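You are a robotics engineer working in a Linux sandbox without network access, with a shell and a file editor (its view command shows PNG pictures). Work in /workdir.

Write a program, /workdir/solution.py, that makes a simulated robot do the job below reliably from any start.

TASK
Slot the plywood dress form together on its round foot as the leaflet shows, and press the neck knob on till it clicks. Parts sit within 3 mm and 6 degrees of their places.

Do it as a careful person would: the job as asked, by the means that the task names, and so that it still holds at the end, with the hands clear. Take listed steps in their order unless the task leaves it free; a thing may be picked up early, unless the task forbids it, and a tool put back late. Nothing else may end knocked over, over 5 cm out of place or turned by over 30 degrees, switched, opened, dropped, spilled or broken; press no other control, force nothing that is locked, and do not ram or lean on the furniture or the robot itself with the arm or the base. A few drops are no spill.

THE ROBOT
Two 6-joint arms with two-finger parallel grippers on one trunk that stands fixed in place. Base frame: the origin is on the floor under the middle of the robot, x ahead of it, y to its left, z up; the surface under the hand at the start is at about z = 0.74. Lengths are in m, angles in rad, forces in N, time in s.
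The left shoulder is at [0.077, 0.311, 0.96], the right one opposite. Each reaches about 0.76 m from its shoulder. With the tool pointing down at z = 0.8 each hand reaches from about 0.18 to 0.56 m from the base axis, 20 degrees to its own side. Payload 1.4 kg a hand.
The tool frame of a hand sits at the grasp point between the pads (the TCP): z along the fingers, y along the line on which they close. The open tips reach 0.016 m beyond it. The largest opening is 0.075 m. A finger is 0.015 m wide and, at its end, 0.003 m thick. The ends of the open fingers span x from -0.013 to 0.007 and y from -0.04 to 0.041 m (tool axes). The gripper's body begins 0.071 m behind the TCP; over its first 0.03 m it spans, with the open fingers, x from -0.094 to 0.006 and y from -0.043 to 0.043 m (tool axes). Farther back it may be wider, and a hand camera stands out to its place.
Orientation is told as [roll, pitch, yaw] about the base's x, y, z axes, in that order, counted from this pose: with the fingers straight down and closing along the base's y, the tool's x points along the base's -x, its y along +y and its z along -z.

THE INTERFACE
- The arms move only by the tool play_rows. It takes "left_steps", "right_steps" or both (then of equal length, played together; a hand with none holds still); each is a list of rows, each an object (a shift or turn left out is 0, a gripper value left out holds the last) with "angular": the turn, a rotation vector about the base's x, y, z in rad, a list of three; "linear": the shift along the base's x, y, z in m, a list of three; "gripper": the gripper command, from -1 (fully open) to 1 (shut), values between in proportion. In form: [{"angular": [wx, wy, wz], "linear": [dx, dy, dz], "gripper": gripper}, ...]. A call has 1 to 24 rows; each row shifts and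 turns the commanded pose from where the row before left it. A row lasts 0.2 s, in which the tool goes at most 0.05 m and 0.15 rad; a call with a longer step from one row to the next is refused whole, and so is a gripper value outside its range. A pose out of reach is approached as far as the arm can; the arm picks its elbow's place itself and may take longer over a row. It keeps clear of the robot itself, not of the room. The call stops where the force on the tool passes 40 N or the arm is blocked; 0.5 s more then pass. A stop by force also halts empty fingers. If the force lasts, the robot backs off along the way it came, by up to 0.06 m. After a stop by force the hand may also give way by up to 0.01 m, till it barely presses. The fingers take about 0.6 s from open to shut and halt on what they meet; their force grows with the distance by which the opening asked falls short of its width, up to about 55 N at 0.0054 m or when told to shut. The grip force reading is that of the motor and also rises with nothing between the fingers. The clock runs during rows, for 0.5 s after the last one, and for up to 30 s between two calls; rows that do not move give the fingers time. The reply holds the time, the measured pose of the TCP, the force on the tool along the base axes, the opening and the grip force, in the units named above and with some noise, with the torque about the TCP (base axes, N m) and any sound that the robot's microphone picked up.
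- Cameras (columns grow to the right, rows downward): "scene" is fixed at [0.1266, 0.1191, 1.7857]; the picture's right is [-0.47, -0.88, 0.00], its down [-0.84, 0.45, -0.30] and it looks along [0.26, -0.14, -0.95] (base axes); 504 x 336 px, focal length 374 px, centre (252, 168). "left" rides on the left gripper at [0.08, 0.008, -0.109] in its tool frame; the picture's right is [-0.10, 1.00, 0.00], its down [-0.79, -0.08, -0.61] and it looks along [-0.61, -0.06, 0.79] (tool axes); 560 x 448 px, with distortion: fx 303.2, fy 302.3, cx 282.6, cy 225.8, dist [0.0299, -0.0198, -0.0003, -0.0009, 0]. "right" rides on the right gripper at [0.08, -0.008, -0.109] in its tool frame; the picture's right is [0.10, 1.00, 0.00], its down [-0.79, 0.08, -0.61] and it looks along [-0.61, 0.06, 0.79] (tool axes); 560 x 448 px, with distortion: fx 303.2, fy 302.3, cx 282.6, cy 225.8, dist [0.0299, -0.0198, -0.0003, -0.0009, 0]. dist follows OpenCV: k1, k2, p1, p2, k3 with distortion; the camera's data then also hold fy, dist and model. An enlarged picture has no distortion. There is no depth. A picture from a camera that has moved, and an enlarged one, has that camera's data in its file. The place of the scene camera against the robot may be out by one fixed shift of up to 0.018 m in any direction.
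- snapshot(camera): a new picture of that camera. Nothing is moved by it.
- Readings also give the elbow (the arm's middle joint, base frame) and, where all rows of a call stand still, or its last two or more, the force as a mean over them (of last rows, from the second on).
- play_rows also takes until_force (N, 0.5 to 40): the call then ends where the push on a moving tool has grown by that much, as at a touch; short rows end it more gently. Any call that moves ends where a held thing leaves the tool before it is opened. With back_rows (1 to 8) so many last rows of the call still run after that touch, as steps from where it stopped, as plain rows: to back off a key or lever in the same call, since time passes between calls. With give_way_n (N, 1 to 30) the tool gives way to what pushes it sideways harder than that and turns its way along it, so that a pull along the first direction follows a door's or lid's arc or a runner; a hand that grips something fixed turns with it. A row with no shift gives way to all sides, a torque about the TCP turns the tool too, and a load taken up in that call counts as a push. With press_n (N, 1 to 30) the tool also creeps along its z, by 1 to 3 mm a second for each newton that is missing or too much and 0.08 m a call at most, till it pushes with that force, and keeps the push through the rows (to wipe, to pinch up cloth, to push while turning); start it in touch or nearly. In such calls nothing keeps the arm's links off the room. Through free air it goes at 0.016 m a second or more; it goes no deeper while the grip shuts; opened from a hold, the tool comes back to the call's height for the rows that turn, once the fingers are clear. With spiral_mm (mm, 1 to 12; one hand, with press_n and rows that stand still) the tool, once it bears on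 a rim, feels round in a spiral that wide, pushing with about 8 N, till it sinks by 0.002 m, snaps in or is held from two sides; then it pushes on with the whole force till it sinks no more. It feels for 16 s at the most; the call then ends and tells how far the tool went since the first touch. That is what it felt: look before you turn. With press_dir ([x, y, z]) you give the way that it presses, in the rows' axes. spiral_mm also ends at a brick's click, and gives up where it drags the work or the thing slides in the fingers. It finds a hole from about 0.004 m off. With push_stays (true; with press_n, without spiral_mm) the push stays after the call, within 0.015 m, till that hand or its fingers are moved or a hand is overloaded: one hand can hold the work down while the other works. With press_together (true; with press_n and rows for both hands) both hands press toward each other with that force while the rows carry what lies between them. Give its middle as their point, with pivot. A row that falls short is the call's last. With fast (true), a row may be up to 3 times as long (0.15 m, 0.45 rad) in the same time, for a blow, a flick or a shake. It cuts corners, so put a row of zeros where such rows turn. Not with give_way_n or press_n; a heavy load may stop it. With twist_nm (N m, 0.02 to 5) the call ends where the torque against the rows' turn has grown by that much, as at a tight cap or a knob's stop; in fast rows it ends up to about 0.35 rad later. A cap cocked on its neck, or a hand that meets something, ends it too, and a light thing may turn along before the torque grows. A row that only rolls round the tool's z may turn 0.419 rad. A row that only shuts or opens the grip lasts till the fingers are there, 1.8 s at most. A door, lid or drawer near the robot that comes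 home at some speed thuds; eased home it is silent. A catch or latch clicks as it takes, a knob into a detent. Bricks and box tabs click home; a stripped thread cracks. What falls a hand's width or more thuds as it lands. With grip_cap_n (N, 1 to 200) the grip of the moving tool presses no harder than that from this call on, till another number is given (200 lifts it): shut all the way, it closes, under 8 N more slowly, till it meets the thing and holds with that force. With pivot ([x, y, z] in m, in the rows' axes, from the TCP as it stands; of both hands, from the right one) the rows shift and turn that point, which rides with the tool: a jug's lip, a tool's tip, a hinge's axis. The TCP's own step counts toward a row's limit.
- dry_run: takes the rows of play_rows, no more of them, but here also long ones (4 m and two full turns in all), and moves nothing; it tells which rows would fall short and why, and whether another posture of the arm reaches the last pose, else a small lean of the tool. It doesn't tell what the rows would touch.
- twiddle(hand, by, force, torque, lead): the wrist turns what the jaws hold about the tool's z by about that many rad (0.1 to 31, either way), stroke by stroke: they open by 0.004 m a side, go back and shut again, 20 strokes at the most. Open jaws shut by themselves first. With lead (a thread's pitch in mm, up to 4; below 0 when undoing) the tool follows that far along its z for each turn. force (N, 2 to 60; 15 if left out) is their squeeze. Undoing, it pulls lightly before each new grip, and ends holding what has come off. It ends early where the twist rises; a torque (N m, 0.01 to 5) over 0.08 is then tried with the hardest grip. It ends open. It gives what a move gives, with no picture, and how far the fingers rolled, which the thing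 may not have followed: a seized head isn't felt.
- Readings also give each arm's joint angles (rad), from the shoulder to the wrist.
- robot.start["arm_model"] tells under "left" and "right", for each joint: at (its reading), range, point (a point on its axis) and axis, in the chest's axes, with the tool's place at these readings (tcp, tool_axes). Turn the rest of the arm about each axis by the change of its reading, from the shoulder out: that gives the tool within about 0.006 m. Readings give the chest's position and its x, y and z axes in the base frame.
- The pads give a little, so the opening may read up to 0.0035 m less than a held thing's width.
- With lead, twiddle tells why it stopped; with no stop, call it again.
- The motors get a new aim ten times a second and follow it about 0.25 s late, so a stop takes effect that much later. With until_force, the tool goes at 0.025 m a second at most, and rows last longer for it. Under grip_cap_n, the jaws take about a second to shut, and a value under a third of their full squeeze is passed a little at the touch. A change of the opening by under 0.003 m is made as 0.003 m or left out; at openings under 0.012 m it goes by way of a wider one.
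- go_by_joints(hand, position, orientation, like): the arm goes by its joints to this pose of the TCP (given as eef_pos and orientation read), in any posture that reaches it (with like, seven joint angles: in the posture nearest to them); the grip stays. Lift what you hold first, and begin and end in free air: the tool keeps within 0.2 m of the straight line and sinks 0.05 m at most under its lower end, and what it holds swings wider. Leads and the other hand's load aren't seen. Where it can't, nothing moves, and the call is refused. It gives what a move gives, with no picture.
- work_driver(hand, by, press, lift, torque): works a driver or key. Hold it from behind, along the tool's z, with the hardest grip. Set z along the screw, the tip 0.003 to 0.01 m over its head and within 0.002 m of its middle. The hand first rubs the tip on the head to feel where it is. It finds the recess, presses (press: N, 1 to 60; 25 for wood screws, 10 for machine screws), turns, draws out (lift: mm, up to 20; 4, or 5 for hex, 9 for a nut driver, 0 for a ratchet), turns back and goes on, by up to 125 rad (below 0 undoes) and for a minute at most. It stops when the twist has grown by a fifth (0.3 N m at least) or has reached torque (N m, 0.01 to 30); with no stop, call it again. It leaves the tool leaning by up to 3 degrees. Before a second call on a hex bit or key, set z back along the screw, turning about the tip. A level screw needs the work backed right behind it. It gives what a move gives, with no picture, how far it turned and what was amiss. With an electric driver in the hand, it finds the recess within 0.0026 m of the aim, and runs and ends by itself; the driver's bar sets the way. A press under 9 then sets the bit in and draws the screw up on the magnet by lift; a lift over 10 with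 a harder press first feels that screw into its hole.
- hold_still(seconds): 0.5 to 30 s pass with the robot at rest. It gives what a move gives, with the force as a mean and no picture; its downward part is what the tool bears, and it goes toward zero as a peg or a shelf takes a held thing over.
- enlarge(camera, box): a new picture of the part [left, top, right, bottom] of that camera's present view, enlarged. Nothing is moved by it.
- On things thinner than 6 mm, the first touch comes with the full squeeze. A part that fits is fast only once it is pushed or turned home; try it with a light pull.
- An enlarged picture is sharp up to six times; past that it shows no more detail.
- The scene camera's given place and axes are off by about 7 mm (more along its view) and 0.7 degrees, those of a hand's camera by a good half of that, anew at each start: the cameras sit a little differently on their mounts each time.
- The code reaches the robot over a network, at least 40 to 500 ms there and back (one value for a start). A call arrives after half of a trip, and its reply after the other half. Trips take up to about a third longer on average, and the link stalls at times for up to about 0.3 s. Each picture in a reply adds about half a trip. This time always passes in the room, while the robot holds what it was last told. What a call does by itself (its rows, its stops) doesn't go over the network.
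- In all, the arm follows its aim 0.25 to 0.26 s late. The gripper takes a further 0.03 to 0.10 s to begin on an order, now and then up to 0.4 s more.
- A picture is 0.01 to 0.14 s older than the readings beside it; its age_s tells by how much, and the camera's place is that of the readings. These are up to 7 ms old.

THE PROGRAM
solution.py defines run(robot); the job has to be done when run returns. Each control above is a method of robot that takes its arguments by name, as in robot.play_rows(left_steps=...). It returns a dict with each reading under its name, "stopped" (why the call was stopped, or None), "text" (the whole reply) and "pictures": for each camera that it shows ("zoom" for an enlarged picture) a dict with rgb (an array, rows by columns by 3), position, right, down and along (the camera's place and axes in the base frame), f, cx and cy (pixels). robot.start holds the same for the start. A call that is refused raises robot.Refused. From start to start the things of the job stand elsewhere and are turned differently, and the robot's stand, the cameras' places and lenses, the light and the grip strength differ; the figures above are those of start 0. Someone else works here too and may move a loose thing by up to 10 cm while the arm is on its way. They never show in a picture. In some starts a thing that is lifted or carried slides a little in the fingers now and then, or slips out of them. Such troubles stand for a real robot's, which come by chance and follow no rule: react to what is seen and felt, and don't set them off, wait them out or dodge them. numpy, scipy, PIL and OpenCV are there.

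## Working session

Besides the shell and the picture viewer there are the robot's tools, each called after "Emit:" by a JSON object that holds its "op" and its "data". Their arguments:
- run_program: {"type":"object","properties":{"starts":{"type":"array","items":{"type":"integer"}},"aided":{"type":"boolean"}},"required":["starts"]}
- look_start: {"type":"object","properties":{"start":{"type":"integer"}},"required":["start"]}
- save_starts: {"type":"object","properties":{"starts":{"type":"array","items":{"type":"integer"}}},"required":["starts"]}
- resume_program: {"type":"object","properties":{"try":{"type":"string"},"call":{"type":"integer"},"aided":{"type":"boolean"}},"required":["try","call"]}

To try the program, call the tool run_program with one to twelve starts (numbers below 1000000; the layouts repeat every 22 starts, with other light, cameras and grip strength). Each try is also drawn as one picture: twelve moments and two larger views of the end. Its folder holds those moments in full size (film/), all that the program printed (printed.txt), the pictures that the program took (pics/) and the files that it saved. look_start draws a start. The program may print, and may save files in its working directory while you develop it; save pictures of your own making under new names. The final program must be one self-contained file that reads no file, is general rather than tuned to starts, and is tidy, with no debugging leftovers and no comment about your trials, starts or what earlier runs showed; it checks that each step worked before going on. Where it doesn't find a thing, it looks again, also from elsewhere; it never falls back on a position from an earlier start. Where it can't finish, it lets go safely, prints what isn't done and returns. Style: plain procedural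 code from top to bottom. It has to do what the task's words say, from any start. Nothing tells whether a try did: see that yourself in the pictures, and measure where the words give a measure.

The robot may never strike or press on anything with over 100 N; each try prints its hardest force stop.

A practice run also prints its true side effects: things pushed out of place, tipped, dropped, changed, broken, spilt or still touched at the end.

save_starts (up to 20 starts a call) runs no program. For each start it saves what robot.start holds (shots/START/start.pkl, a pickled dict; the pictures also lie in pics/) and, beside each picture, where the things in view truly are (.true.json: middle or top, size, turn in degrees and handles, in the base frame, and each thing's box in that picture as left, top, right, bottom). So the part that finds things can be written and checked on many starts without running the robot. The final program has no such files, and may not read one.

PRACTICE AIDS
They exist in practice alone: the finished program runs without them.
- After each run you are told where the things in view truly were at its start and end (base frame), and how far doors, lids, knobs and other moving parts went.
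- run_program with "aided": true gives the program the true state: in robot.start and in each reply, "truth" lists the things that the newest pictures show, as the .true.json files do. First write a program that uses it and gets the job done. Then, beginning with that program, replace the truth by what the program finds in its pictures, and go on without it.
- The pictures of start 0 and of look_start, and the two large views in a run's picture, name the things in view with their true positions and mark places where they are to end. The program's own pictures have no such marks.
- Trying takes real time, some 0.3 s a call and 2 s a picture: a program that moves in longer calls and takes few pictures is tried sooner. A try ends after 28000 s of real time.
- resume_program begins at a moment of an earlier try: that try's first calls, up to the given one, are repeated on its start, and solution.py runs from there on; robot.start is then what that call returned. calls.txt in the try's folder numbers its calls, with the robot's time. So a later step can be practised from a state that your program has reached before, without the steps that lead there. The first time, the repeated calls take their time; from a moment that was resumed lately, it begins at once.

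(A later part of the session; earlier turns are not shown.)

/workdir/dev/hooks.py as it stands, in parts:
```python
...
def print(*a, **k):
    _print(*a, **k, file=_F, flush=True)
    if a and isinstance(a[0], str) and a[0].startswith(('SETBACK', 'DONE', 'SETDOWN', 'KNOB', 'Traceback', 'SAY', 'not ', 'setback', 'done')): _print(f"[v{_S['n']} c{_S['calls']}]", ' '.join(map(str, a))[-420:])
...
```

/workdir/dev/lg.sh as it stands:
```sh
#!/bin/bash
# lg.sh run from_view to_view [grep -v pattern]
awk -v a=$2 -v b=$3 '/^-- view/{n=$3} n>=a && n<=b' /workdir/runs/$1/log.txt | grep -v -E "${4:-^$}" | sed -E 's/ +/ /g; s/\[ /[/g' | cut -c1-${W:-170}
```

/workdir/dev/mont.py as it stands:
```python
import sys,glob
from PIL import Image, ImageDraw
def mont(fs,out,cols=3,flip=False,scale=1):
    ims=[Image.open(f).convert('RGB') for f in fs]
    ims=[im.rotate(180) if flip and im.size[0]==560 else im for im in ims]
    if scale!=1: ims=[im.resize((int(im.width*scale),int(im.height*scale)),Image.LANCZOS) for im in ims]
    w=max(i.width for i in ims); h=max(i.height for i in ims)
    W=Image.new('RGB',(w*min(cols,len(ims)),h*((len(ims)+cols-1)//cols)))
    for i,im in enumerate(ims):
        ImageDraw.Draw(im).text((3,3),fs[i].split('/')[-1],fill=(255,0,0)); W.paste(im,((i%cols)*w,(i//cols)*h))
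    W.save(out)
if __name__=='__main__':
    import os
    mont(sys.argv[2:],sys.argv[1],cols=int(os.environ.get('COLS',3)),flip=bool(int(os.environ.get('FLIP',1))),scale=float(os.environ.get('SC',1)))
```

Emit:
{"op": "run_program", "data": {"starts": [6,7,10,14,9,11], "aided": true}}

```text
start 6: the program ran to its end; ended at 824 s after 464 calls; force stops 0; side effects: none; picture: runs/023_start6/film.png
truly, at the start (base frame, m): weighted round foot middle [0.461, 0.086, 0.751], turned 167.0 degrees; short skirt panel middle [0.456, 0.322, 0.799], turned -89.0 degrees; tall skirt panel middle [0.611, 0.323, 0.811], turned -89.0 degrees; wide bodice panel middle [0.536, 0.373, 0.792], turned -89.0 degrees; narrow bodice panel middle [0.537, 0.271, 0.78], turned -89.0 degrees; large hoop middle [0.61, -0.165, 0.758], turned -90.0 degrees; middle hoop middle [0.47, -0.217, 0.758], turned -90.0 degrees; small hoop middle [0.5, -0.09, 0.758], turned -90.0 degrees; neck knob middle [0.441, 0.007, 0.753], turned 156.0 degrees; cardboard base middle [0.516, -0.401, 0.745], turned 75.0 degrees; dress panel board middle [0.516, 0.322, 0.75], turned -89.0 degrees
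truly, at the end (base frame, m): weighted round foot middle [0.462, 0.085, 0.751], turned 178.0 degrees; short skirt panel middle [0.463, 0.085, 0.801], turned -92.0 degrees; tall skirt panel middle [0.463, 0.085, 0.813], turned 178.0 degrees; wide bodice panel middle [0.463, 0.085, 0.896], turned -92.0 degrees; narrow bodice panel middle [0.466, 0.085, 0.908], turned 178.0 degrees; large hoop middle [0.463, 0.084, 0.78], turned -65.0 degrees; middle hoop middle [0.463, 0.085, 0.806], turned 25.0 degrees; small hoop middle [0.463, 0.086, 0.83], turned -35.0 degrees; neck knob middle [0.463, 0.085, 0.941], turned 51.0 degrees; cardboard base middle [0.516, -0.401, 0.745], turned 75.0 degrees; dress panel board middle [0.516, 0.322, 0.75], turned -90.0 degrees; dress hoop board middle [0.54, -0.155, 0.748], turned -90.0 degrees
[v4 c17] KNOB 0.0 [0.45 0.01 0.75] 137
[v9 c30] SETDOWN knob 0.95 [0.35 0.18 0.76] 60 12
[v11 c40] KNOB 0.75 [0.35 0.18 0.75] 90
[v163 c461] not done: not in its seat: wide bodice
[v163 c461] done: the knob has clicked
views 163 calls 464 real 515 sim 823.4

start 7: the program ran to its end; ended at 824 s after 492 calls; force stops 0; side effects: none; picture: runs/023_start7/film.png
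truly, at the start (base frame, m): weighted round foot middle [0.487, 0.07, 0.751], turned 27.0 degrees; short skirt panel middle [0.449, 0.313, 0.799], turned -73.0 degrees; tall skirt panel middle [0.597, 0.358, 0.811], turned -73.0 degrees; wide bodice panel middle [0.511, 0.384, 0.792], turned -73.0 degrees; narrow bodice panel middle [0.54, 0.287, 0.78], turned -73.0 degrees; large hoop middle [0.622, -0.167, 0.758], turned -90.0 degrees; middle hoop middle [0.482, -0.219, 0.758], turned -90.0 degrees; small hoop middle [0.512, -0.092, 0.758], turned -90.0 degrees; neck knob middle [0.363, -0.184, 0.753], turned 105.0 degrees; cardboard base middle [0.539, -0.407, 0.745], turned 100.0 degrees; dress panel board middle [0.506, 0.331, 0.75], turned -73.0 degrees; dress hoop board middle [0.552, -0.157, 0.748], turned -90.0 degrees
truly, at the end (base frame, m): weighted round foot middle [0.487, 0.07, 0.751], turned 26.0 degrees; short skirt panel middle [0.487, 0.07, 0.801], turned -154.0 degrees; tall skirt panel middle [0.487, 0.07, 0.813], turned -64.0 degrees; wide bodice panel middle [0.487, 0.07, 0.896], turned -154.0 degrees; narrow bodice panel middle [0.485, 0.073, 0.908], turned -64.0 degrees; large hoop middle [0.487, 0.07, 0.78], turned 169.0 degrees; middle hoop middle [0.487, 0.069, 0.806], turned -101.0 degrees; small hoop middle [0.487, 0.07, 0.83], turned -22.0 degrees; neck knob middle [0.486, 0.07, 0.941], turned 142.0 degrees; dress panel board middle [0.506, 0.331, 0.75], turned -73.0 degrees; cardboard base middle [0.539, -0.407, 0.745], turned 100.0 degrees; dress hoop board middle [0.552, -0.157, 0.748], turned -90.0 degrees
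[v9 c32] KNOB 0.0 [ 0.36 -0.19  0.75] 179
[v14 c46] SETDOWN knob 0.86 [0.35 0.05 0.76] -120 36
[v16 c57] KNOB 0.75 [0.35 0.06 0.76] 89
[v64 c175] SETDOWN large hoop 0.86 [ 0.39 -0.07  0.75] -60 36
[v173 c489] done: the knob has clicked
views 173 calls 492 real 561 sim 824.3

start 10: the program ran to its end; ended at 1131 s after 590 calls; force stops 0; side effects: none; picture: runs/023_start10/film.png
truly, at the start (base frame, m): weighted round foot middle [0.531, 0.041, 0.751], turned -117.0 degrees; short skirt panel middle [0.469, 0.301, 0.799], turned -100.0 degrees; tall skirt panel middle [0.622, 0.273, 0.811], turned -100.0 degrees; wide bodice panel middle [0.557, 0.336, 0.792], turned -100.0 degrees; narrow bodice panel middle [0.539, 0.236, 0.78], turned -100.0 degrees; large hoop middle [0.605, -0.212, 0.758], turned -89.0 degrees; middle hoop middle [0.466, -0.266, 0.758], turned -89.0 degrees; small hoop middle [0.494, -0.139, 0.758], turned -89.0 degrees; neck knob middle [0.362, -0.289, 0.753], turned -15.0 degrees; dress panel board middle [0.528, 0.29, 0.75], turned -100.0 degrees; dress hoop board middle [0.535, -0.203, 0.748], turned -89.0 degrees
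truly, at the end (base frame, m): weighted round foot middle [0.531, 0.039, 0.751], turned -95.0 degrees; short skirt panel middle [0.531, 0.039, 0.801], turned -95.0 degrees; tall skirt panel middle [0.531, 0.039, 0.813], turned 175.0 degrees; wide bodice panel middle [0.531, 0.039, 0.896], turned -95.0 degrees; narrow bodice panel middle [0.535, 0.039, 0.908], turned 175.0 degrees; large hoop middle [0.532, 0.039, 0.78], turned -67.0 degrees; middle hoop middle [0.531, 0.039, 0.806], turned -23.0 degrees; small hoop middle [0.532, 0.04, 0.83], turned -57.0 degrees; neck knob middle [0.531, 0.039, 0.941], turned 51.0 degrees; dress panel board middle [0.528, 0.29, 0.75], turned -100.0 degrees; dress hoop board middle [0.535, -0.203, 0.748], turned -89.0 degrees; cardboard base middle [0.622, -0.46, 0.745], turned 95.0 degrees
[v4 c20] KNOB 0.44 [0.63 0.3  0.76] 90
[v81 c227] SETDOWN middle hoop 0.64 [0.37 0.13 0.75] 20 48
[v151 c429] setback: the knob is not where it was
[v181 c507] SETDOWN knob 0.89 [0.39 0.06 0.76] -240 6
[v202 c587] done: the knob has clicked
views 202 calls 590 real 742 sim 1131.2

start 14: the program ran to its end; ended at 800 s after 514 calls; force stops 0; side effects: none; picture: runs/023_start14/film.png
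truly, at the start (base frame, m): weighted round foot middle [0.516, 0.042, 0.751], turned 130.0 degrees; short skirt panel middle [0.476, 0.292, 0.799], turned -90.0 degrees; tall skirt panel middle [0.631, 0.292, 0.811], turned -90.0 degrees; wide bodice panel middle [0.556, 0.342, 0.792], turned -90.0 degrees; narrow bodice panel middle [0.556, 0.241, 0.78], turned -90.0 degrees; large hoop middle [0.61, -0.22, 0.758], turned -92.0 degrees; middle hoop middle [0.468, -0.267, 0.758], turned -92.0 degrees; small hoop middle [0.502, -0.141, 0.758], turned -92.0 degrees; neck knob middle [0.361, -0.235, 0.753], turned -76.0 degrees; cardboard base middle [0.549, -0.461, 0.745], turned 77.0 degrees; dress panel board middle [0.536, 0.292, 0.75], turned -90.0 degrees; dress hoop board middle [0.54, -0.207, 0.748], turned -92.0 degrees
truly, at the end (base frame, m): weighted round foot middle [0.518, 0.042, 0.751], turned 120.0 degrees; short skirt panel middle [0.518, 0.042, 0.801], turned -150.0 degrees; tall skirt panel middle [0.518, 0.042, 0.813], turned -60.0 degrees; wide bodice panel middle [0.518, 0.043, 0.896], turned -150.0 degrees; narrow bodice panel middle [0.516, 0.046, 0.908], turned -60.0 degrees; large hoop middle [0.519, 0.042, 0.78], turned 52.0 degrees; middle hoop middle [0.518, 0.043, 0.806], turned -98.0 degrees; small hoop middle [0.518, 0.043, 0.83], turned -28.0 degrees; neck knob middle [0.518, 0.043, 0.941], turned 149.0 degrees; cardboard base middle [0.549, -0.461, 0.745], turned 77.0 degrees; dress panel board middle [0.536, 0.292, 0.75], turned -90.0 degrees; dress hoop board middle [0.54, -0.207, 0.748], turned -92.0 degrees
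[v16 c44] KNOB 0.0 [ 0.35 -0.24  0.75] 137
[v21 c58] SETDOWN knob 0.95 [ 0.35 -0.02  0.76] -40 9
[v23 c68] KNOB 0.78 [ 0.35 -0.02  0.76] 90
[v73 c208] SETDOWN large hoop 0.82 [0.31 0.07 0.75] -240 39
[v178 c511] done: the knob has clicked
views 178 calls 514 real 557 sim 800.3

start 9: the program ran to its end; ended at 745 s after 468 calls; force stops 0; side effects: none; picture: runs/023_start9/film.png
truly, at the start (base frame, m): weighted round foot middle [0.476, 0.0, 0.751], turned -79.0 degrees; short skirt panel middle [0.457, 0.272, 0.799], turned -88.0 degrees; tall skirt panel middle [0.612, 0.277, 0.811], turned -88.0 degrees; wide bodice panel middle [0.536, 0.325, 0.792], turned -88.0 degrees; narrow bodice panel middle [0.539, 0.223, 0.78], turned -88.0 degrees; large hoop middle [0.616, -0.223, 0.758], turned -90.0 degrees; middle hoop middle [0.476, -0.274, 0.758], turned -90.0 degrees; small hoop middle [0.507, -0.147, 0.758], turned -90.0 degrees; neck knob middle [0.571, -0.312, 0.761], turned -125.0 degrees; dress hoop board middle [0.546, -0.212, 0.748], turned -90.0 degrees; cardboard base middle [0.503, -0.433, 0.745], turned 79.0 degrees; dress panel board middle [0.517, 0.274, 0.75], turned -88.0 degrees
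truly, at the end (base frame, m): weighted round foot middle [0.476, 0.001, 0.751], turned -79.0 degrees; short skirt panel middle [0.477, 0.0, 0.801], turned -169.0 degrees; tall skirt panel middle [0.477, 0.0, 0.813], turned -79.0 degrees; wide bodice panel middle [0.477, 0.0, 0.896], turned -170.0 degrees; narrow bodice panel middle [0.476, 0.004, 0.908], turned -80.0 degrees; large hoop middle [0.476, 0.0, 0.78], turned -23.0 degrees; middle hoop middle [0.476, -0.001, 0.806], turned -116.0 degrees; small hoop middle [0.477, 0.001, 0.83], turned -42.0 degrees; neck knob middle [0.477, 0.0, 0.941], turned -72.0 degrees; cardboard base middle [0.503, -0.433, 0.745], turned 79.0 degrees; dress panel board middle [0.517, 0.274, 0.75], turned -88.0 degrees; dress hoop board middle [0.546, -0.212, 0.748], turned -90.0 degrees
[v9 c37] KNOB 0.91 [ 0.57 -0.31  0.76] 1
[v163 c465] done: the knob has clicked
views 163 calls 468 real 488 sim 744.9

start 11: the program ran to its end; ended at 887 s after 495 calls; force stops 0; side effects: none; picture: runs/023_start11/film.png
truly, at the start (base frame, m): weighted round foot middle [0.47, 0.026, 0.751], turned 142.0 degrees; short skirt panel middle [0.454, 0.256, 0.799], turned -91.0 degrees; tall skirt panel middle [0.609, 0.252, 0.811], turned -91.0 degrees; wide bodice panel middle [0.535, 0.304, 0.792], turned -91.0 degrees; narrow bodice panel middle [0.533, 0.202, 0.78], turned -91.0 degrees; large hoop middle [0.61, -0.215, 0.758], turned -90.0 degrees; middle hoop middle [0.47, -0.267, 0.758], turned -90.0 degrees; small hoop middle [0.5, -0.14, 0.758], turned -90.0 degrees; neck knob middle [0.588, -0.327, 0.761], turned -84.0 degrees; dress panel board middle [0.514, 0.254, 0.75], turned -91.0 degrees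; cardboard base middle [0.584, -0.457, 0.745], turned 74.0 degrees
truly, at the end (base frame, m): weighted round foot middle [0.472, 0.025, 0.751], turned 120.0 degrees; short skirt panel middle [0.472, 0.025, 0.801], turned -150.0 degrees; tall skirt panel middle [0.472, 0.024, 0.813], turned -60.0 degrees; wide bodice panel middle [0.471, 0.024, 0.896], turned -150.0 degrees; narrow bodice panel middle [0.469, 0.028, 0.908], turned -60.0 degrees; large hoop middle [0.472, 0.025, 0.78], turned -7.0 degrees; middle hoop middle [0.471, 0.024, 0.806], turned -91.0 degrees; small hoop middle [0.471, 0.024, 0.83], turned -23.0 degrees; neck knob middle [0.471, 0.025, 0.941], turned -8.0 degrees; dress panel board middle [0.514, 0.254, 0.75], turned -91.0 degrees; cardboard base middle [0.584, -0.457, 0.745], turned 74.0 degrees; dress hoop board middle [0.54, -0.205, 0.748], turned -90.0 degrees
[v4 c19] KNOB 0.0 [0.6  0.23 0.76] 137
[v4 c19] setback: there is no way to take the knob
[v20 c68] KNOB 0.89 [ 0.6  -0.33  0.76] 1
[v178 c492] done: the knob has clicked
views 178 calls 495 real 542 sim 886.7
```

```bash
cd /workdir; dev/lg.sh 023_start10 1 5 | cut -c1-330; echo; dev/lg.sh 023_start11 1 21 | cut -c1-330 | grep -v play; FLIP=0 COLS=4 SC=0.7 python3 dev/mont.py /tmp/m.png runs/023_start10/v00[1-4].jpg runs/023_start11/v00[1-4].jpg
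```

```text
-- view 1 left f=485 call 9 t=7
 FOUND foot [(0.95, 0.99, 1.0), (0.95, 0.99, 1.0), (0.65, 0.98, 1.0), (0.65, 0.98, 1.0)] 0.3s [530.48 46.04 751. ] 0
 no short skirt [(0.31, 1.0, 1.0)] 0.1s
 no narrow bodice [(0.98, 0.99, 0.31)] 0.0s
 no large hoop [(0.99, 0.95, 0.56)] 0.1s
 no small hoop [(0.98, 1.0, 0.57)] 0.1s
-- view 2 left f=1360 call 10 t=10
 FOUND knob [(0.76, 0.86, 0.86), (0.68, 0.83, 1.0), (0.48, 0.36, 1.0), (0.23, 0.81, 1.0), (0.12, 0.72, 1.0), (0.48, 0.87, 1.0), (0.48, 0.84, 0.89), (0.2, 0.88, 1.0), (0.4
 play left 14 rows [-0.88 228.6 -1.6 ] at [418.9 288.9 954.9] F [-2.0, -0.2, 0.1] open 0.0751 lag 2 
-- view 3 left f=481 call 13 t=16
 saw foot n1 sup 0.93 col 0.98 share 0.17 off [0.5 -0.4 0.1] [5.91 -3.86 -4.25]
 MISS knob n2 sup 0.31 col 0.74 share 1.00 off [-0.61 1.82 -1.93] [7.57 -13.19 9.37]
 FOUND tall skirt [(0.86, 0.97, 1.0), (0.86, 0.97, 1.0), (0.82, 0.96, 1.0), (0.83, 0.97, 1.0)] 0.3s [618.4 274.26 810.97] 0
 FOUND short skirt [(0.97, 1.0, 0.35), (0.91, 0.99, 1.0), (0.92, 0.99, 1.0), (0.33, 0.31, 0.61)] 0.2s [465.97 301.95 799.05] 0
 FOUND wide bodice [(0.91, 1.0, 0.93), (0.91, 1.0, 0.93), (0.92, 1.0, 0.92), (0.91, 1.0, 0.92)] 0.2s [553.51 337.17 791.93] 1
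 FOUND narrow bodice [(0.85, 1.0, 1.0), (0.84, 1.0, 1.0), (0.87, 1.0, 1.0), (0.58, 0.92, 1.0)] 0.2s [535. 237.19 780.02] 0
 no small hoop [(0.4, 0.82, 0.75)] 0.1s
 no panel board [(0.98, 0.87, 0.45), (0.31, 0.92, 0.75), (0.99, 0.93, 0.46), (0.18, 0.84, 0.59)] 0.5s
 play left 16 rows [-125.65 131.58 36.28] at [295.1 423.1 993. ] F [1.3, 0.0, 1.7] open 0.0751 lag 2 
 play right 21 rows [128.91 206.39 -34.49] at [420.8 -213.9 959.7] F [0.3, -0.6, 0.2] open 0.0751 lag 2 
-- view 4 right f=480 call 18 t=22
 saw foot n1 sup 0.98 col 0.99 share 0.21 off [1.28 2.18 0.78] [-4.25 10.73 -14.62]
 FOUND large hoop [(0.91, 0.69, 1.0)] 0.2s [612.8 -205.51 757.97] 0
 FOUND middle hoop [(1.02, 0.97, 0.71)] 0.2s [476.43 -264.98 757.95] 0
 FOUND small hoop [(0.87, 0.99, 1.0)] 0.3s [499.42 -136.67 757.98] 0
 FOUND hoop board [(1.0, 0.89, 0.54), (0.86, 0.87, 0.57), (0.59, 0.87, 0.64), (1.0, 0.88, 0.54)] 1.0s [543.56 -199.2 743.97] 0
 play right 20 rows [-137.6 -199.71 28.98] at [283.4 -413.9 987.1] F [1.7, 0.0, 0.4] open 0.0751 lag 1 
KNOB 0.44 [0.63 0.3 0.76] 90
PLAN short skirt ('left', (40, 0)) 0.97 1.0 heading -10 tilt 0
 play left 1 rows [0. 0. 0.] -1.0 at [294.7 423.3 992.8] F [0.8, -0.3, 0.5] open 0.0751 lag 2 
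 play left 18 rows [171.7 -121.83 -129.41] at [465.5 301.7 863.5] F [-0.3, 0.4, 0.7] open 0.0751 lag 2 
-- view 5 left f=609 call 24 t=33
 saw short skirt n1 sup 0.96 col 0.97 share 1.00 off [0.35 -0.08 -0.28] [0.23 0.29 -0.11]
 saw tall skirt n2 sup 0.85 col 0.97 share 0.22 off [2.56 -0.07 -0.1 ] [0.01 1.89 -0.05]
 saw wide bodice n1 sup 0.89 col 1.00 share 0.75 off [0.1 0.19 -0.27] [-0.3 -0.3 -0.24]
 saw narrow bodice n1 sup 0.94 col 0.99 share 0.72 off [0.01 -0.13 -0.07] [-0.03 -0.13 -0.31]
 play left 3 rows [0.94 -0.26 -20.32] at [466.3 301.4 844.5] F [-0.4, -0.2, 1.1] open 0.0751 lag 2 

-- view 1 left f=481 call 8 t=6
 FOUND foot [(0.95, 1.0, 1.0), (0.95, 1.0, 1.0), (0.62, 0.99, 1.0), (0.63, 1.0, 1.0)] 0.4s [477.63 21.37 751. ] 0
 no tall skirt [(0.22, 1.0, 0.86), (0.22, 1.0, 0.57), (0.24, 1.0, 0.66)] 0.4s
 no short skirt [(0.26, 1.0, 0.74), (0.34, 1.0, 0.93), (0.21, 1.0, 1.0), (0.4, 1.0, 0.92)] 0.5s
 no wide bodice [(0.27, 1.0, 1.0), (0.17, 1.0, 1.0), (0.5, 1.0, 1.0)] 0.5s
 FOUND narrow bodice [(0.81, 1.0, 0.91), (0.68, 1.0, 0.88), (0.83, 1.0, 0.89), (0.51, 0.95, 0.99)] 0.4s [544.41 195.99 780. ] 0
 FOUND large hoop [(0.98, 0.93, 0.67)] 0.2s [612.03 -223.2 758.01] 0
 FOUND small hoop [(0.89, 1.0, 0.71)] 0.1s [503.23 -145.6 758.01] 0
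 no hoop board [(0.98, 0.97, 0.46), (0.98, 0.97, 0.46), (0.14, 0.91, 0.58), (0.96, 0.95, 0.47)] 0.3s
-- view 2 left f=1360 call 9 t=12
 FOUND knob [(0.49, 0.85, 1.0), (0.45, 0.86, 1.0), (0.62, 0.78, 1.0), (0.22, 0.5, 0.37), (0.56, 0.81, 0.47), (0.34, 0.87, 1.0), (0.46, 0.9, 1.0), (0.76, 0.72, 0.78), (0.6
-- view 3 left f=484 call 12 t=18
 saw narrow bodice n1 sup 0.84 col 1.00 share 1.00 off [0.24 -0.68 0.38] [4.82 4.25 -3.98]
 MISS knob n2 sup 0.44 col 0.38 share 1.00 off [-1.45 0.17 -0.76] [7.73 -4.33 1.7 ]
 FOUND tall skirt [(0.87, 0.97, 1.0), (0.85, 0.98, 1.0), (0.87, 0.97, 1.0), (0.84, 0.98, 1.0)] 0.2s [614.65 248.31 811.04] 0
 FOUND short skirt [(0.9, 1.0, 1.0), (0.9, 1.0, 1.0), (0.9, 1.0, 1.0), (0.67, 0.96, 1.0)] 0.4s [459.35 251.78 799. ] 0
 FOUND wide bodice [(0.87, 1.0, 1.0), (0.88, 1.0, 1.0), (0.87, 1.0, 1.0), (0.85, 1.0, 1.0)] 0.3s [540.62 300.08 791.95] 0
 no panel board [(0.27, 0.9, 0.7), (0.31, 0.96, 0.7), (1.0, 0.92, 0.43), (0.99, 0.91, 0.44)] 0.3s
-- view 4 right f=486 call 17 t=24
 saw foot n1 sup 1.00 col 1.00 share 0.18 off [-0.96 2.59 1.57] [-11.03 6.98 -11.79]
 saw large hoop n2 sup 0.82 col 0.70 share 1.00 off [-0.16 0.05 0.34] [0.54 1.06 -1.69]
 saw small hoop n1 sup 0.86 col 1.00 share 1.00 off [0.24 -0.36 0. ] [0.35 0.51 -0.51]
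 FOUND middle hoop [(0.99, 0.95, 1.0)] 0.1s [475.02 -266.96 757.96] 0
 FOUND hoop board [(0.47, 0.8, 0.86), (0.93, 0.86, 0.68), (0.45, 0.81, 0.8), (0.42, 0.84, 0.86)] 0.3s [545.07 -204.67 743.99] 0
KNOB 0.0 [0.6 0.23 0.76] 137
setback: there is no way to take the knob
-- view 5 left f=1238 call 25 t=34
 saw foot n1 sup 0.84 col 1.00 share 1.00 off [0.12 0.12 -0.08] [0.12 1.94 -2.46]
-- view 6 right f=1178 call 32 t=42
 saw foot n1 sup 0.93 col 0.99 share 1.00 off [0.44 -0.21 -0.17] [-1.87 2.14 4.37]
-- view 7 left f=1361 call 38 t=47
 MISS knob n3 sup 0.59 col 0.86 share 0.59 off [-0.68 1.08 -0.42] [11.12 -9.7 -12.58]
-- view 8 left f=518 call 41 t=48
 saw short skirt n1 sup 0.95 col 0.99 share 0.63 off [0.24 0.06 -0. ] [0.97 -0.1 -0.44]
 saw tall skirt n1 sup 0.92 col 1.00 share 0.97 off [-0.41 -0.27 0.72] [0.21 -0.26 0.12]
 saw wide bodice n1 sup 0.93 col 1.00 share 1.00 off [0.1 -0.13 -0.04] [0.35 0.22 0.21]
 saw narrow bodice n1 sup 0.95 col 1.00 share 1.00 off [-0.12 0.11 0.2 ] [0.03 -0.14 0.28]
-- view 9 left f=1368 call 42 t=50
 no knob [(0.46, 0.55, 0.85), (0.45, 0.75, 0.83), (0.37, 0.43, 0.92), (0.18, 0.54, 1.0), (0.18, 0.35, 0.89), (0.4, 0.48, 0.85), (0.21, 0.52, 0.87)] 0.6s
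-- view 10 left f=1366 call 43 t=52
 no knob [(0.41, 0.69, 0.61), (0.37, 0.69, 0.71), (0.33, 0.53, 0.8), (0.45, 0.58, 0.57), (0.26, 0.65, 0.72)] 0.2s
-- view 11 left f=510 call 46 t=54
 saw short skirt n1 sup 0.95 col 1.00 share 1.00 off [0.19 0.07 -0.06] [-0.61 -0.05 -0.26]
 saw tall skirt n1 sup 0.92 col 0.99 share 0.70 off [-0.15 -0.02 -0.32] [0.09 -0.11 0.19]
 saw wide bodice n1 sup 0.91 col 1.00 share 1.00 off [-0.09 0.03 -0.1 ] [-0.08 -0.33 -0.13]
 saw narrow bodice n1 sup 0.92 col 0.99 share 1.00 off [-0.03 -0.19 0.22] [0.14 0.07 -0.08]
-- view 12 left f=1360 call 47 t=56
 no knob [(0.0, 0.0, 0.0), (0.0, 0.0, 0.0), (0.35, 0.55, 0.59), (0.33, 0.71, 0.74), (0.65, 0.46, 0.65), (0.18, 0.57, 0.79), (0.3, 0.52, 0.77)] 0.3s
-- view 13 left f=1360 call 48 t=57
 no knob [(0.21, 0.62, 0.84), (0.68, 0.62, 0.57)] 0.1s
-- view 14 left f=528 call 51 t=59
 saw foot n1 sup 0.97 col 1.00 share 0.96 off [0.26 0.09 -0.18] [-0.54 0.08 0.6 ]
 saw large hoop n1 sup 0.94 col 0.90 share 0.36 off [0.16 0.06 0.11] [0.06 0.04 -0.46]
 saw small hoop n1 sup 0.84 col 1.00 share 0.14 off [-0.03 -0.03 -0.4 ] [-0.15 0.13 -0.07]
 saw narrow bodice n1 sup 0.98 col 1.00 share 0.29 off [-0.05 0.03 0.04] [-0.31 0.17 -0.26]
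 saw hoop board n1 sup 0.99 col 0.97 share 0.32 off [0.08 -0.11 0.1 ] [0.17 0.22 -0.05]
-- view 15 left f=517 call 54 t=62
 saw foot n1 sup 0.96 col 1.00 share 0.11 off [0.15 -0.13 0.04] [1.25 0.65 -1.24]
 saw short skirt n2 sup 0.82 col 1.00 share 0.82 off [0.05 0.13 -0.24] [-0.38 -0.11 -0.28]
 saw wide bodice n2 sup 0.81 col 1.00 share 0.28 off [-0.03 -0.07 -0.05] [-0.23 -0.29 -0.08]
 saw narrow bodice n2 sup 0.81 col 1.00 share 0.39 off [0.03 0.1 -0.11] [-0.11 0.01 0.06]
-- view 16 left f=1354 call 55 t=64
 no knob [(0.0, 0.0, 0.0), (0.75, 0.09, 0.5), (0.27, 0.73, 0.67), (0.0, 0.0, 0.0), (0.0, 0.0, 0.0)] 0.1s
-- view 17 left f=1354 call 56 t=65
-- view 18 left f=529 call 59 t=67
 saw foot n1 sup 0.97 col 1.00 share 1.00 off [-0.12 -0.1 -0.1 ] [0.47 -0.16 1.55]
 saw middle hoop n2 sup 0.71 col 0.99 share 0.09 off [-0. 0.01 0.12] [-0.05 -0.08 0.21]
 saw small hoop n1 sup 0.92 col 1.00 share 0.37 off [-0.06 -0.15 -0.92] [-0.51 -0.36 0.07]
 saw narrow bodice n2 sup 0.95 col 1.00 share 0.23 off [-0.27 -0.9 1.74] [0.2 0.68 -0.15]
 saw hoop board n1 sup 1.00 col 0.91 share 0.37 off [0.07 -0.02 0.05] [0.38 -0.22 -0.07]
-- view 19 right f=529 call 65 t=73
 saw large hoop n1 sup 0.93 col 0.70 share 0.98 off [-0.12 -0.15 0.13] [0.41 -0.05 1.72]
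 saw middle hoop n1 sup 1.02 col 0.96 share 0.86 off [0.03 -0.01 -0.01] [-0.08 0.07 -0.15]
 saw small hoop n1 sup 0.85 col 1.00 share 1.00 off [0.21 -0.06 0.15] [0.02 0.16 0.14]
 saw hoop board n1 sup 0.92 col 0.80 share 0.53 off [-0.11 0.02 -0.04] [-0.08 0.06 -0.36]
-- view 20 right f=1359 call 66 t=75
 FOUND knob [(0.67, 0.95, 1.0), (0.5, 0.95, 1.0), (0.53, 0.95, 1.0), (0.28, 1.0, 1.0), (0.63, 0.95, 1.0), (0.84, 0.92, 1.0), (0.85, 0.93, 1.0), (0.37, 1.0, 1.0), (0.48, 0
KNOB 0.89 [0.6 -0.33 0.76] 1
PLAN short skirt ('left', (40, 0)) 0.97 1.0 heading -1 tilt 0
-- view 21 left f=633 call 72 t=86
 saw short skirt n1 sup 0.97 col 1.00 share 1.00 off [0.15 0.13 -0.1 ] [0.33 0.39 -0.71]
 saw tall skirt n1 sup 0.90 col 0.99 share 0.22 off [0.08 0. -0.05] [0.11 -0.44 0.1 ]
 saw wide bodice n1 sup 0.88 col 0.99 share 0.83 off [0.06 -0.09 0.1 ] [0.15 -0.01 -0.12]
 saw narrow bodice n1 sup 0.95 col 0.99 share 0.77 off [-0.08 -0.07 0.1 ] [0.09 -0.18 -0.18]
```

View /tmp/m.png

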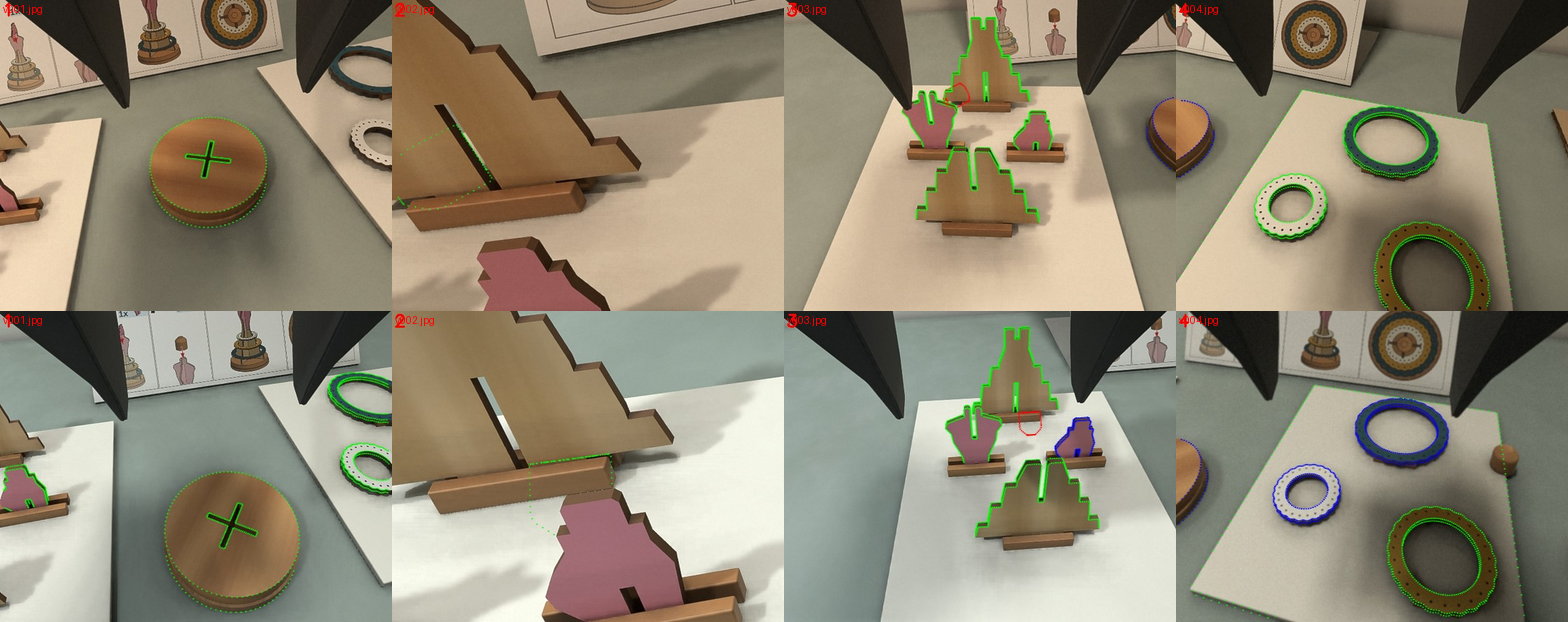

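```bash
cd /workdir; dev/lg.sh 023_start6 160 170 | cut -c1-230; grep -h SEATED runs/023_*/log.txt | awk '{print}' | sort | cut -c1-100 | head -60; FLIP=0 COLS=4 SC=0.7 python3 dev/mont.py /tmp/m.png runs/023_start6/v16[0-3].jpg
```

```text
-- view 160 left f=1351 call 441 t=494
 saw knob n1 sup 0.91 col 0.95 share 1.00 off [0.01 0.43 -0.26] [1.06 -0.68 0.31]
 play left 4 rows [-0.59 0.23 -22.35] at [464.1 89.5 945.3] F [-1.1, 0.6, -0.4] open 0.0482 lag 2 
-- view 161 left f=1247 call 443 t=495
 saw knob n1 sup 0.86 col 0.94 share 1.00 off [-0.24 0.09 0.05] [-0.28 0.92 -1.11]
 play left 5 rows [-0.13 -0.67 -2.54] at [464.9 88.8 944.1] F [-0.8, 0.2, 0.5] open 0.0482 lag 3 
 play left 6 rows [-0.94 0.03 -1.33] at [464.3 88.8 941.4] F [-0.1, 0.2, 0.9] open 0.0482 lag 2 
 play left 1 rows [0. 0. 0.] 1.0 at [464.5 88.8 940.2] F [4.6, -2.2, 2.1] open 0.0243 lag 2 
 play left 23 rows [0. 0. 0.] at [463.8 88.3 938.7] F [-4.7, 2.5, -0.2] open 0.0243 lag 1 snap
 play left 1 rows [0. 0. 0.] -0.06666666666666665 at [464.1 89. 939.1] F [-0.9, 0.4, 0.6] open 0.0403 lag 1 
 play left 6 rows [0.21 0.13 40.05] at [464.1 88.9 980.4] F [-1.3, 0.9, -1.1] open 0.0403 lag 1 
 play left 1 rows [0. 0. 0.] -1.0 at [464.3 88.9 979.6] F [0.8, -0.2, 0.7] open 0.075 lag 1 
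 play left 28 rows [-161.08 84.95 -57.01] at [302.6 173.2 923.3] F [3.4, -0.4, 1.2] open 0.075 lag 1 
-- view 162 left f=518 call 454 t=505
 saw foot n1 sup 0.95 col 0.79 share 0.40 off [0.2 -0.1 0.16] [1.3 0.52 0.08]
 MISS short skirt n3 sup 0.52 col 0.48 share 0.25 off [0.77 -0.8 0.05] [0.3 -0.92 -1.13]
 saw tall skirt n3 sup 0.80 col 0.40 share 0.24 off [0.25 0.08 0.14] [0.48 0.32 -0.08]
 saw large hoop n1 sup 1.01 col 0.91 share 0.62 off [-0.13 -0.15 0.2 ] [0.4 -0.02 -0.14]
 saw middle hoop n1 sup 0.99 col 0.98 share 0.63 off [0.05 0.13 0.02] [-0.37 -0.49 -0.31]
 saw small hoop n1 sup 0.90 col 1.00 share 0.75 off [-0.57 0.11 0.36] [-0.25 -0.32 0.27]
 saw wide bodice n3 sup 0.87 col 0.93 share 0.52 off [0.42 1.15 -14.1 ] [-10.31 -18.69 -1.8 ]
 saw narrow bodice n2 sup 0.87 col 0.82 share 0.46 off [0.45 -1.98 13.26] [-7.36 1.27 1.03]
 saw knob n1 sup 0.89 col 0.91 share 1.00 off [1.03 -2.02 -0.44] [-8.14 -2.89 -0.07]
 play left 26 rows [-18.2 236.37 62.3 ] at [284. 408.8 984.5] F [-1.7, -1.8, -1.4] open 0.075 lag 1 
 play right 35 rows [37.59 388.52 -58.77] at [319.4 -30.5 931.5] F [0.1, 0.2, 2.8] open 0.0747 lag 3 
-- view 163 right f=487 call 461 t=512
 saw foot n1 sup 0.87 col 0.72 share 0.42 off [0.31 0.33 0.12] [1.05 7.3 0.36]
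 saw short skirt n3 sup 0.68 col 0.54 share 0.25 off [-0.76 0.27 2.05] [0.85 0.71 0.45]
 MISS tall skirt n3 sup 0.26 col 0.35 share 0.26 off [-3.29 5.48 16.95] [2.66 10.65 21.66]
 saw large hoop n1 sup 1.00 col 0.86 share 0.65 off [-0.74 -1.75 1.27] [-1.72 1.38 0.95]
 saw middle hoop n1 sup 0.97 col 0.98 share 0.70 off [0.12 0.02 0.05] [0.22 -0.64 -0.4 ]
 saw small hoop n1 sup 0.87 col 1.00 share 0.76 off [-0.19 -0.12 -0.13] [0.77 -0.26 -0.31]
 saw wide bodice n1 sup 0.94 col 1.00 share 0.48 off [1.51 -1.15 1.87] [1.69 0.37 1.46]
 saw narrow bodice n1 sup 0.94 col 0.84 share 0.41 off [0.24 0.57 2.22] [0.7 1.94 -0.84]
 saw knob n1 sup 0.89 col 0.75 share 0.97 off [0.11 -0.04 0. ] [-0.39 0.93 -0.86]
not done: not in its seat: wide bodice
done: the knob has clicked
 play right 35 rows [-39.19 -390.7 57.75] at [279.5 -420.5 986.3] F [-1.3, 1.7, -2.6] open 0.0747 lag 1 
SEATED knob [1.31 0.19 0.24]
SEATED knob [1.38 0.62 0.22]
SEATED knob [1.41 0.4  0.22]
SEATED knob [1.42 0.37 0.15]
SEATED knob [1.43 0.73 0.2 ]
SEATED knob [1.49 0.49 0.15]
SEATED large hoop [-0.04  0.47  0.29]
SEATED large hoop [-0.04  0.54  0.09]
SEATED large hoop [-0.04  1.22  0.13]
SEATED large hoop [-0.1   0.14  0.25]
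SEATED large hoop [0.01 0.9  0.27]
SEATED large hoop [0.15 1.08 0.11]
SEATED middle hoop [-0.    0.87  0.11]
SEATED middle hoop [-0.02  0.5   0.21]
SEATED middle hoop [-0.06  0.8   0.14]
SEATED middle hoop [-0.19  0.88  0.09]
SEATED middle hoop [0.02 0.52 0.08]
SEATED middle hoop [0.12 0.43 0.17]
SEATED narrow bodice [-0.01  0.35  0.47]
SEATED narrow bodice [-0.06  0.13  0.3 ]
SEATED narrow bodice [-0.06  0.6   0.79]
SEATED narrow bodice [-0.07  0.37  0.31]
SEATED narrow bodice [0.01 0.28 0.24]
SEATED narrow bodice [0.02 0.17 0.25]
SEATED short skirt [-0.05  0.33  0.07]
SEATED short skirt [-0.07  0.52  0.04]
SEATED short skirt [0.08 0.38 0.2 ]
SEATED short skirt [0.08 0.49 0.24]
SEATED short skirt [0.1  0.63 0.28]
SEATED short skirt [0.12 0.34 0.53]
SEATED small hoop [-0.    0.6   0.12]
SEATED small hoop [-0.    0.91  0.23]
SEATED small hoop [-0.04  0.57  0.18]
SEATED small hoop [0.02 1.21 0.24]
SEATED small hoop [0.03 0.4  0.19]
SEATED small hoop [0.06 0.99 0.33]
SEATED tall skirt [-0.01  1.6   0.81]
SEATED tall skirt [-0.02  0.18  0.11]
SEATED tall skirt [-0.11  0.16  0.2 ]
SEATED tall skirt [0.03 0.18 0.66]
SEATED tall skirt [0.03 0.23 0.27]
SEATED tall skirt [0.1  0.29 0.14]
SEATED wide bodice [-0.01  0.32  0.31]
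SEATED wide bodice [-0.15  0.43  0.21]
SEATED wide bodice [-0.31  0.22  0.27]
SEATED wide bodice [0.19 0.36 0.3 ]
SEATED wide bodice [0.36 0.28 0.14]
SEATED wide bodice [0.53 2.11 0.31]
```

View /tmp/m.png

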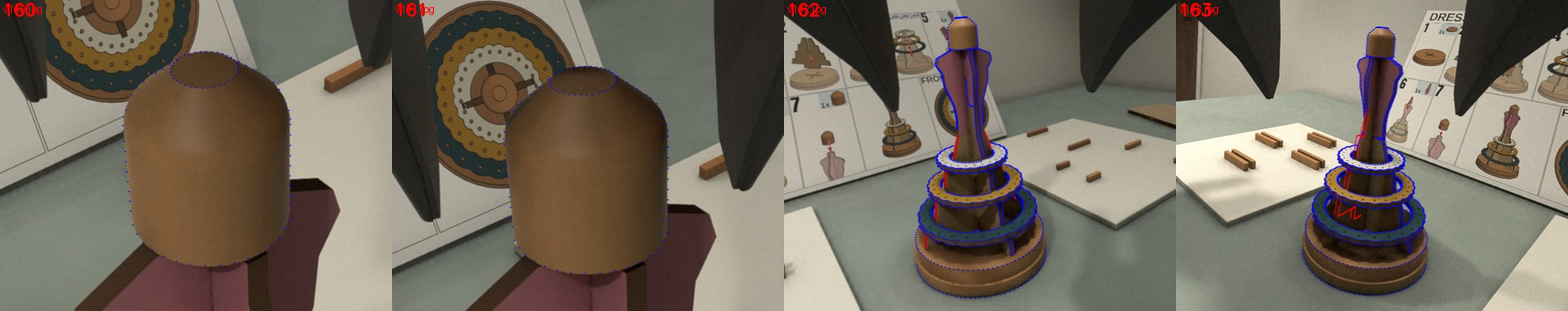

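```bash
cd /workdir/dev; cat off.py; cat h6.py | head -40; grep -h "saw .* n[23] " ../runs/02[23]_*/log.txt | python3 -c "
import sys,re,numpy as np
n=0
for l in sys.stdin:
    v=[float(x) for x in re.findall(r'-?\d+\.\d*',l.split('off')[1])]
    n+=1
    if np.linalg.norm(v[:3])>6 and 'hoop' not in l and 'knob' not in l or np.linalg.norm(v[3:])>8: print(l.strip())
print(n)
"
```

```text
# offline helpers
import pickle,sys,time,types,os,glob
sys.path.insert(0,'/workdir/dev'); import core as S
from core import *
np.set_printoptions(precision=2, suppress=True, linewidth=200)
def load(run,n):
    w,pic,src=pickle.load(open(f'/workdir/runs/{run}/w{n:03d}.pkl','rb'))
    v=make_view(pic,src+' camera'*(src in HANDS),w['lens'][src]['white'] if 'lens' in w else w['white'].get(src,0))
    return w,v
def draw(v,items,scale=2,flip=True,crop=None):
    im=cv2.resize(v['rgb'],None,fx=scale,fy=scale,interpolation=cv2.INTER_CUBIC)
    for pts,col in items:
        for u,vv in (project(v,pts)+0.5)*scale-0.5: cv2.circle(im,(int(u*16),int(vv*16)),12,col,-1,cv2.LINE_AA,4)
    if crop is not None:
        c=(project(v,crop)*scale); a=np.maximum(c.min(0).astype(int)-30,0); b=c.max(0).astype(int)+30
        im=im[a[1]:b[1],a[0]:b[0]]
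    return im[::-1,::-1] if flip else im
def save(path,*ims):
    h=max(i.shape[0] for i in ims)
    cv2.imwrite(path,np.hstack([np.pad(i,((0,h-i.shape[0]),(0,0),(0,0))) for i in ims])[:,:,::-1])
def edge_score(v,name,T,racked,others,sel=None):
    """mean closeness of model edges to picture edges after a pose fit"""
    E=visible(v,name,T,racked,others)[0]
    if len(E)<20: return 0,T
    cov=about(np.eye(4),middle_of(name),(2,2,2,3,3,3))
    seen,_,sup=fit_edges(v,E,T,np.zeros(6),cov)
    P=apply(seen,E[:,:3]); fin=max(0.8,0.22*MM*v['f']/P[:,2].mean())
    off,sure=edge_offsets(v,project(v,P),edge_normals(seen,E)[0],fin)
    return np.mean(sure*np.exp(-0.5*(off/fin/0.7)**2)),seen
def refit(name,make,p,steps,cases,rounds=3):
    p=dict(p)
    def sc(q,upd=False):
        SHAPES[name]=make(**q); r=[edge_score(c[0],name,*c[1:]) for c in cases]
        if upd:
            for c,x in zip(cases,r): c[1]=x[1]
        return np.mean([x[0] for x in r])
    best=sc(p,True); print('start',best)
    for it in range(rounds):
        for k,s in steps.items():
            s=s/2**it
            for d in (s,-s):
                moved=False
                while True:
                    q={**p,k:p[k]+d}; x=sc(q)
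                    if x<=best: break
                    p,best,moved=q,x,True
                if moved: break
        best=sc(p,True); print(round(best,3),{k:round(x,2) for k,x in p.items()})
    return p
from off import *
w,v=load('022_start6',173); hand='left'; w['setbacks']=[]
w2,_=load('022_start6',174)
goal=pose(where(w2,hand)[:3,:3],where(w2,hand)[:3,3]-Z*0.02)
around,balls=surroundings(w,hand),hand_balls(w,hand)
t=time.time()
for way in islice(clear_ways(w,hand,goal),2):
    print(time.time()-t,[round(1000*clearance(around,balls,true_tool(w,hand,arm_joints(hand,T)[0]))) for T in way])
for run in ('022_start6','022_start7','022_start13','022_start8','022_start4','022_start5'):
    w,v=load(run,7); w['setbacks']=[]; t=time.time()
    for h in HANDS: w['told'][h]=home(h)
    b=built_up_to(w,'knob'); s=ways_to_seat(b,'knob',seats_for(b,'knob'),PITCHES)
    print(run,prospect(b,'knob',where(w,'knob'),s),round(np.degrees(np.arccos(where(w,'knob')[2,2]))),time.time()-t, sorted(k[1][0] for k in s if k[0]=='right'))
saw  wide bodice n2 sup 0.92 col 0.97 share 0.52 off [  2.09   0.75 -10.18] [-3.74 -7.83 -1.08]
saw  foot n2 sup 0.75 col 0.69 share 0.13 off [0.01 0.04 6.54] [-0.09  0.65 -0.14]
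saw  wide bodice n3 sup 0.83 col 0.97 share 0.63 off [-0.    1.1  -7.58] [ -6.46 -10.77  -1.01]
saw  foot n2 sup 0.71 col 0.49 share 0.65 off [0.21 0.18 0.09] [-4.07 40.03  1.5 ]
saw  tall skirt n2 sup 0.81 col 0.79 share 0.26 off [0.49 0.56 7.93] [-0.8  -0.12  0.51]
saw  tall skirt n2 sup 0.82 col 0.82 share 0.25 off [-0.36  0.51  6.09] [-1.03 -0.58 -0.29]
saw  tall skirt n3 sup 0.82 col 0.07 share 0.26 off [0.18 0.71 1.34] [-6.26 -4.11  2.98]
saw  small hoop n3 sup 0.77 col 1.00 share 0.77 off [-5.34  6.54 -0.7 ] [ 6.08  4.62 11.16]
saw  large hoop n2 sup 0.67 col 1.00 share 0.40 off [-2.15  1.29  1.15] [ 6.94  1.79 22.01]
saw  foot n2 sup 0.78 col 0.16 share 0.41 off [0.36 0.16 0.22] [-2.62 16.03  1.68]
saw  middle hoop n2 sup 0.73 col 0.98 share 0.34 off [-0.04 -0.04 -0.73] [-20.07  -3.94  -0.8 ]
saw  short skirt n3 sup 0.79 col 0.91 share 0.97 off [-1.18 -1.65  1.5 ] [  2.43 -11.52   4.73]
saw  foot n2 sup 0.86 col 0.61 share 0.44 off [ 0.07 -0.21 -1.07] [-3.12  5.49  8.89]
saw  wide bodice n2 sup 0.93 col 0.96 share 0.52 off [ 1.87  0.62 -8.89] [ -5.77 -10.53  -1.13]
saw  wide bodice n3 sup 0.87 col 0.93 share 0.52 off [  0.42   1.15 -14.1 ] [-10.31 -18.69  -1.8 ]
saw  narrow bodice n2 sup 0.87 col 0.82 share 0.46 off [ 0.45 -1.98 13.26] [-7.36  1.27  1.03]
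576
```

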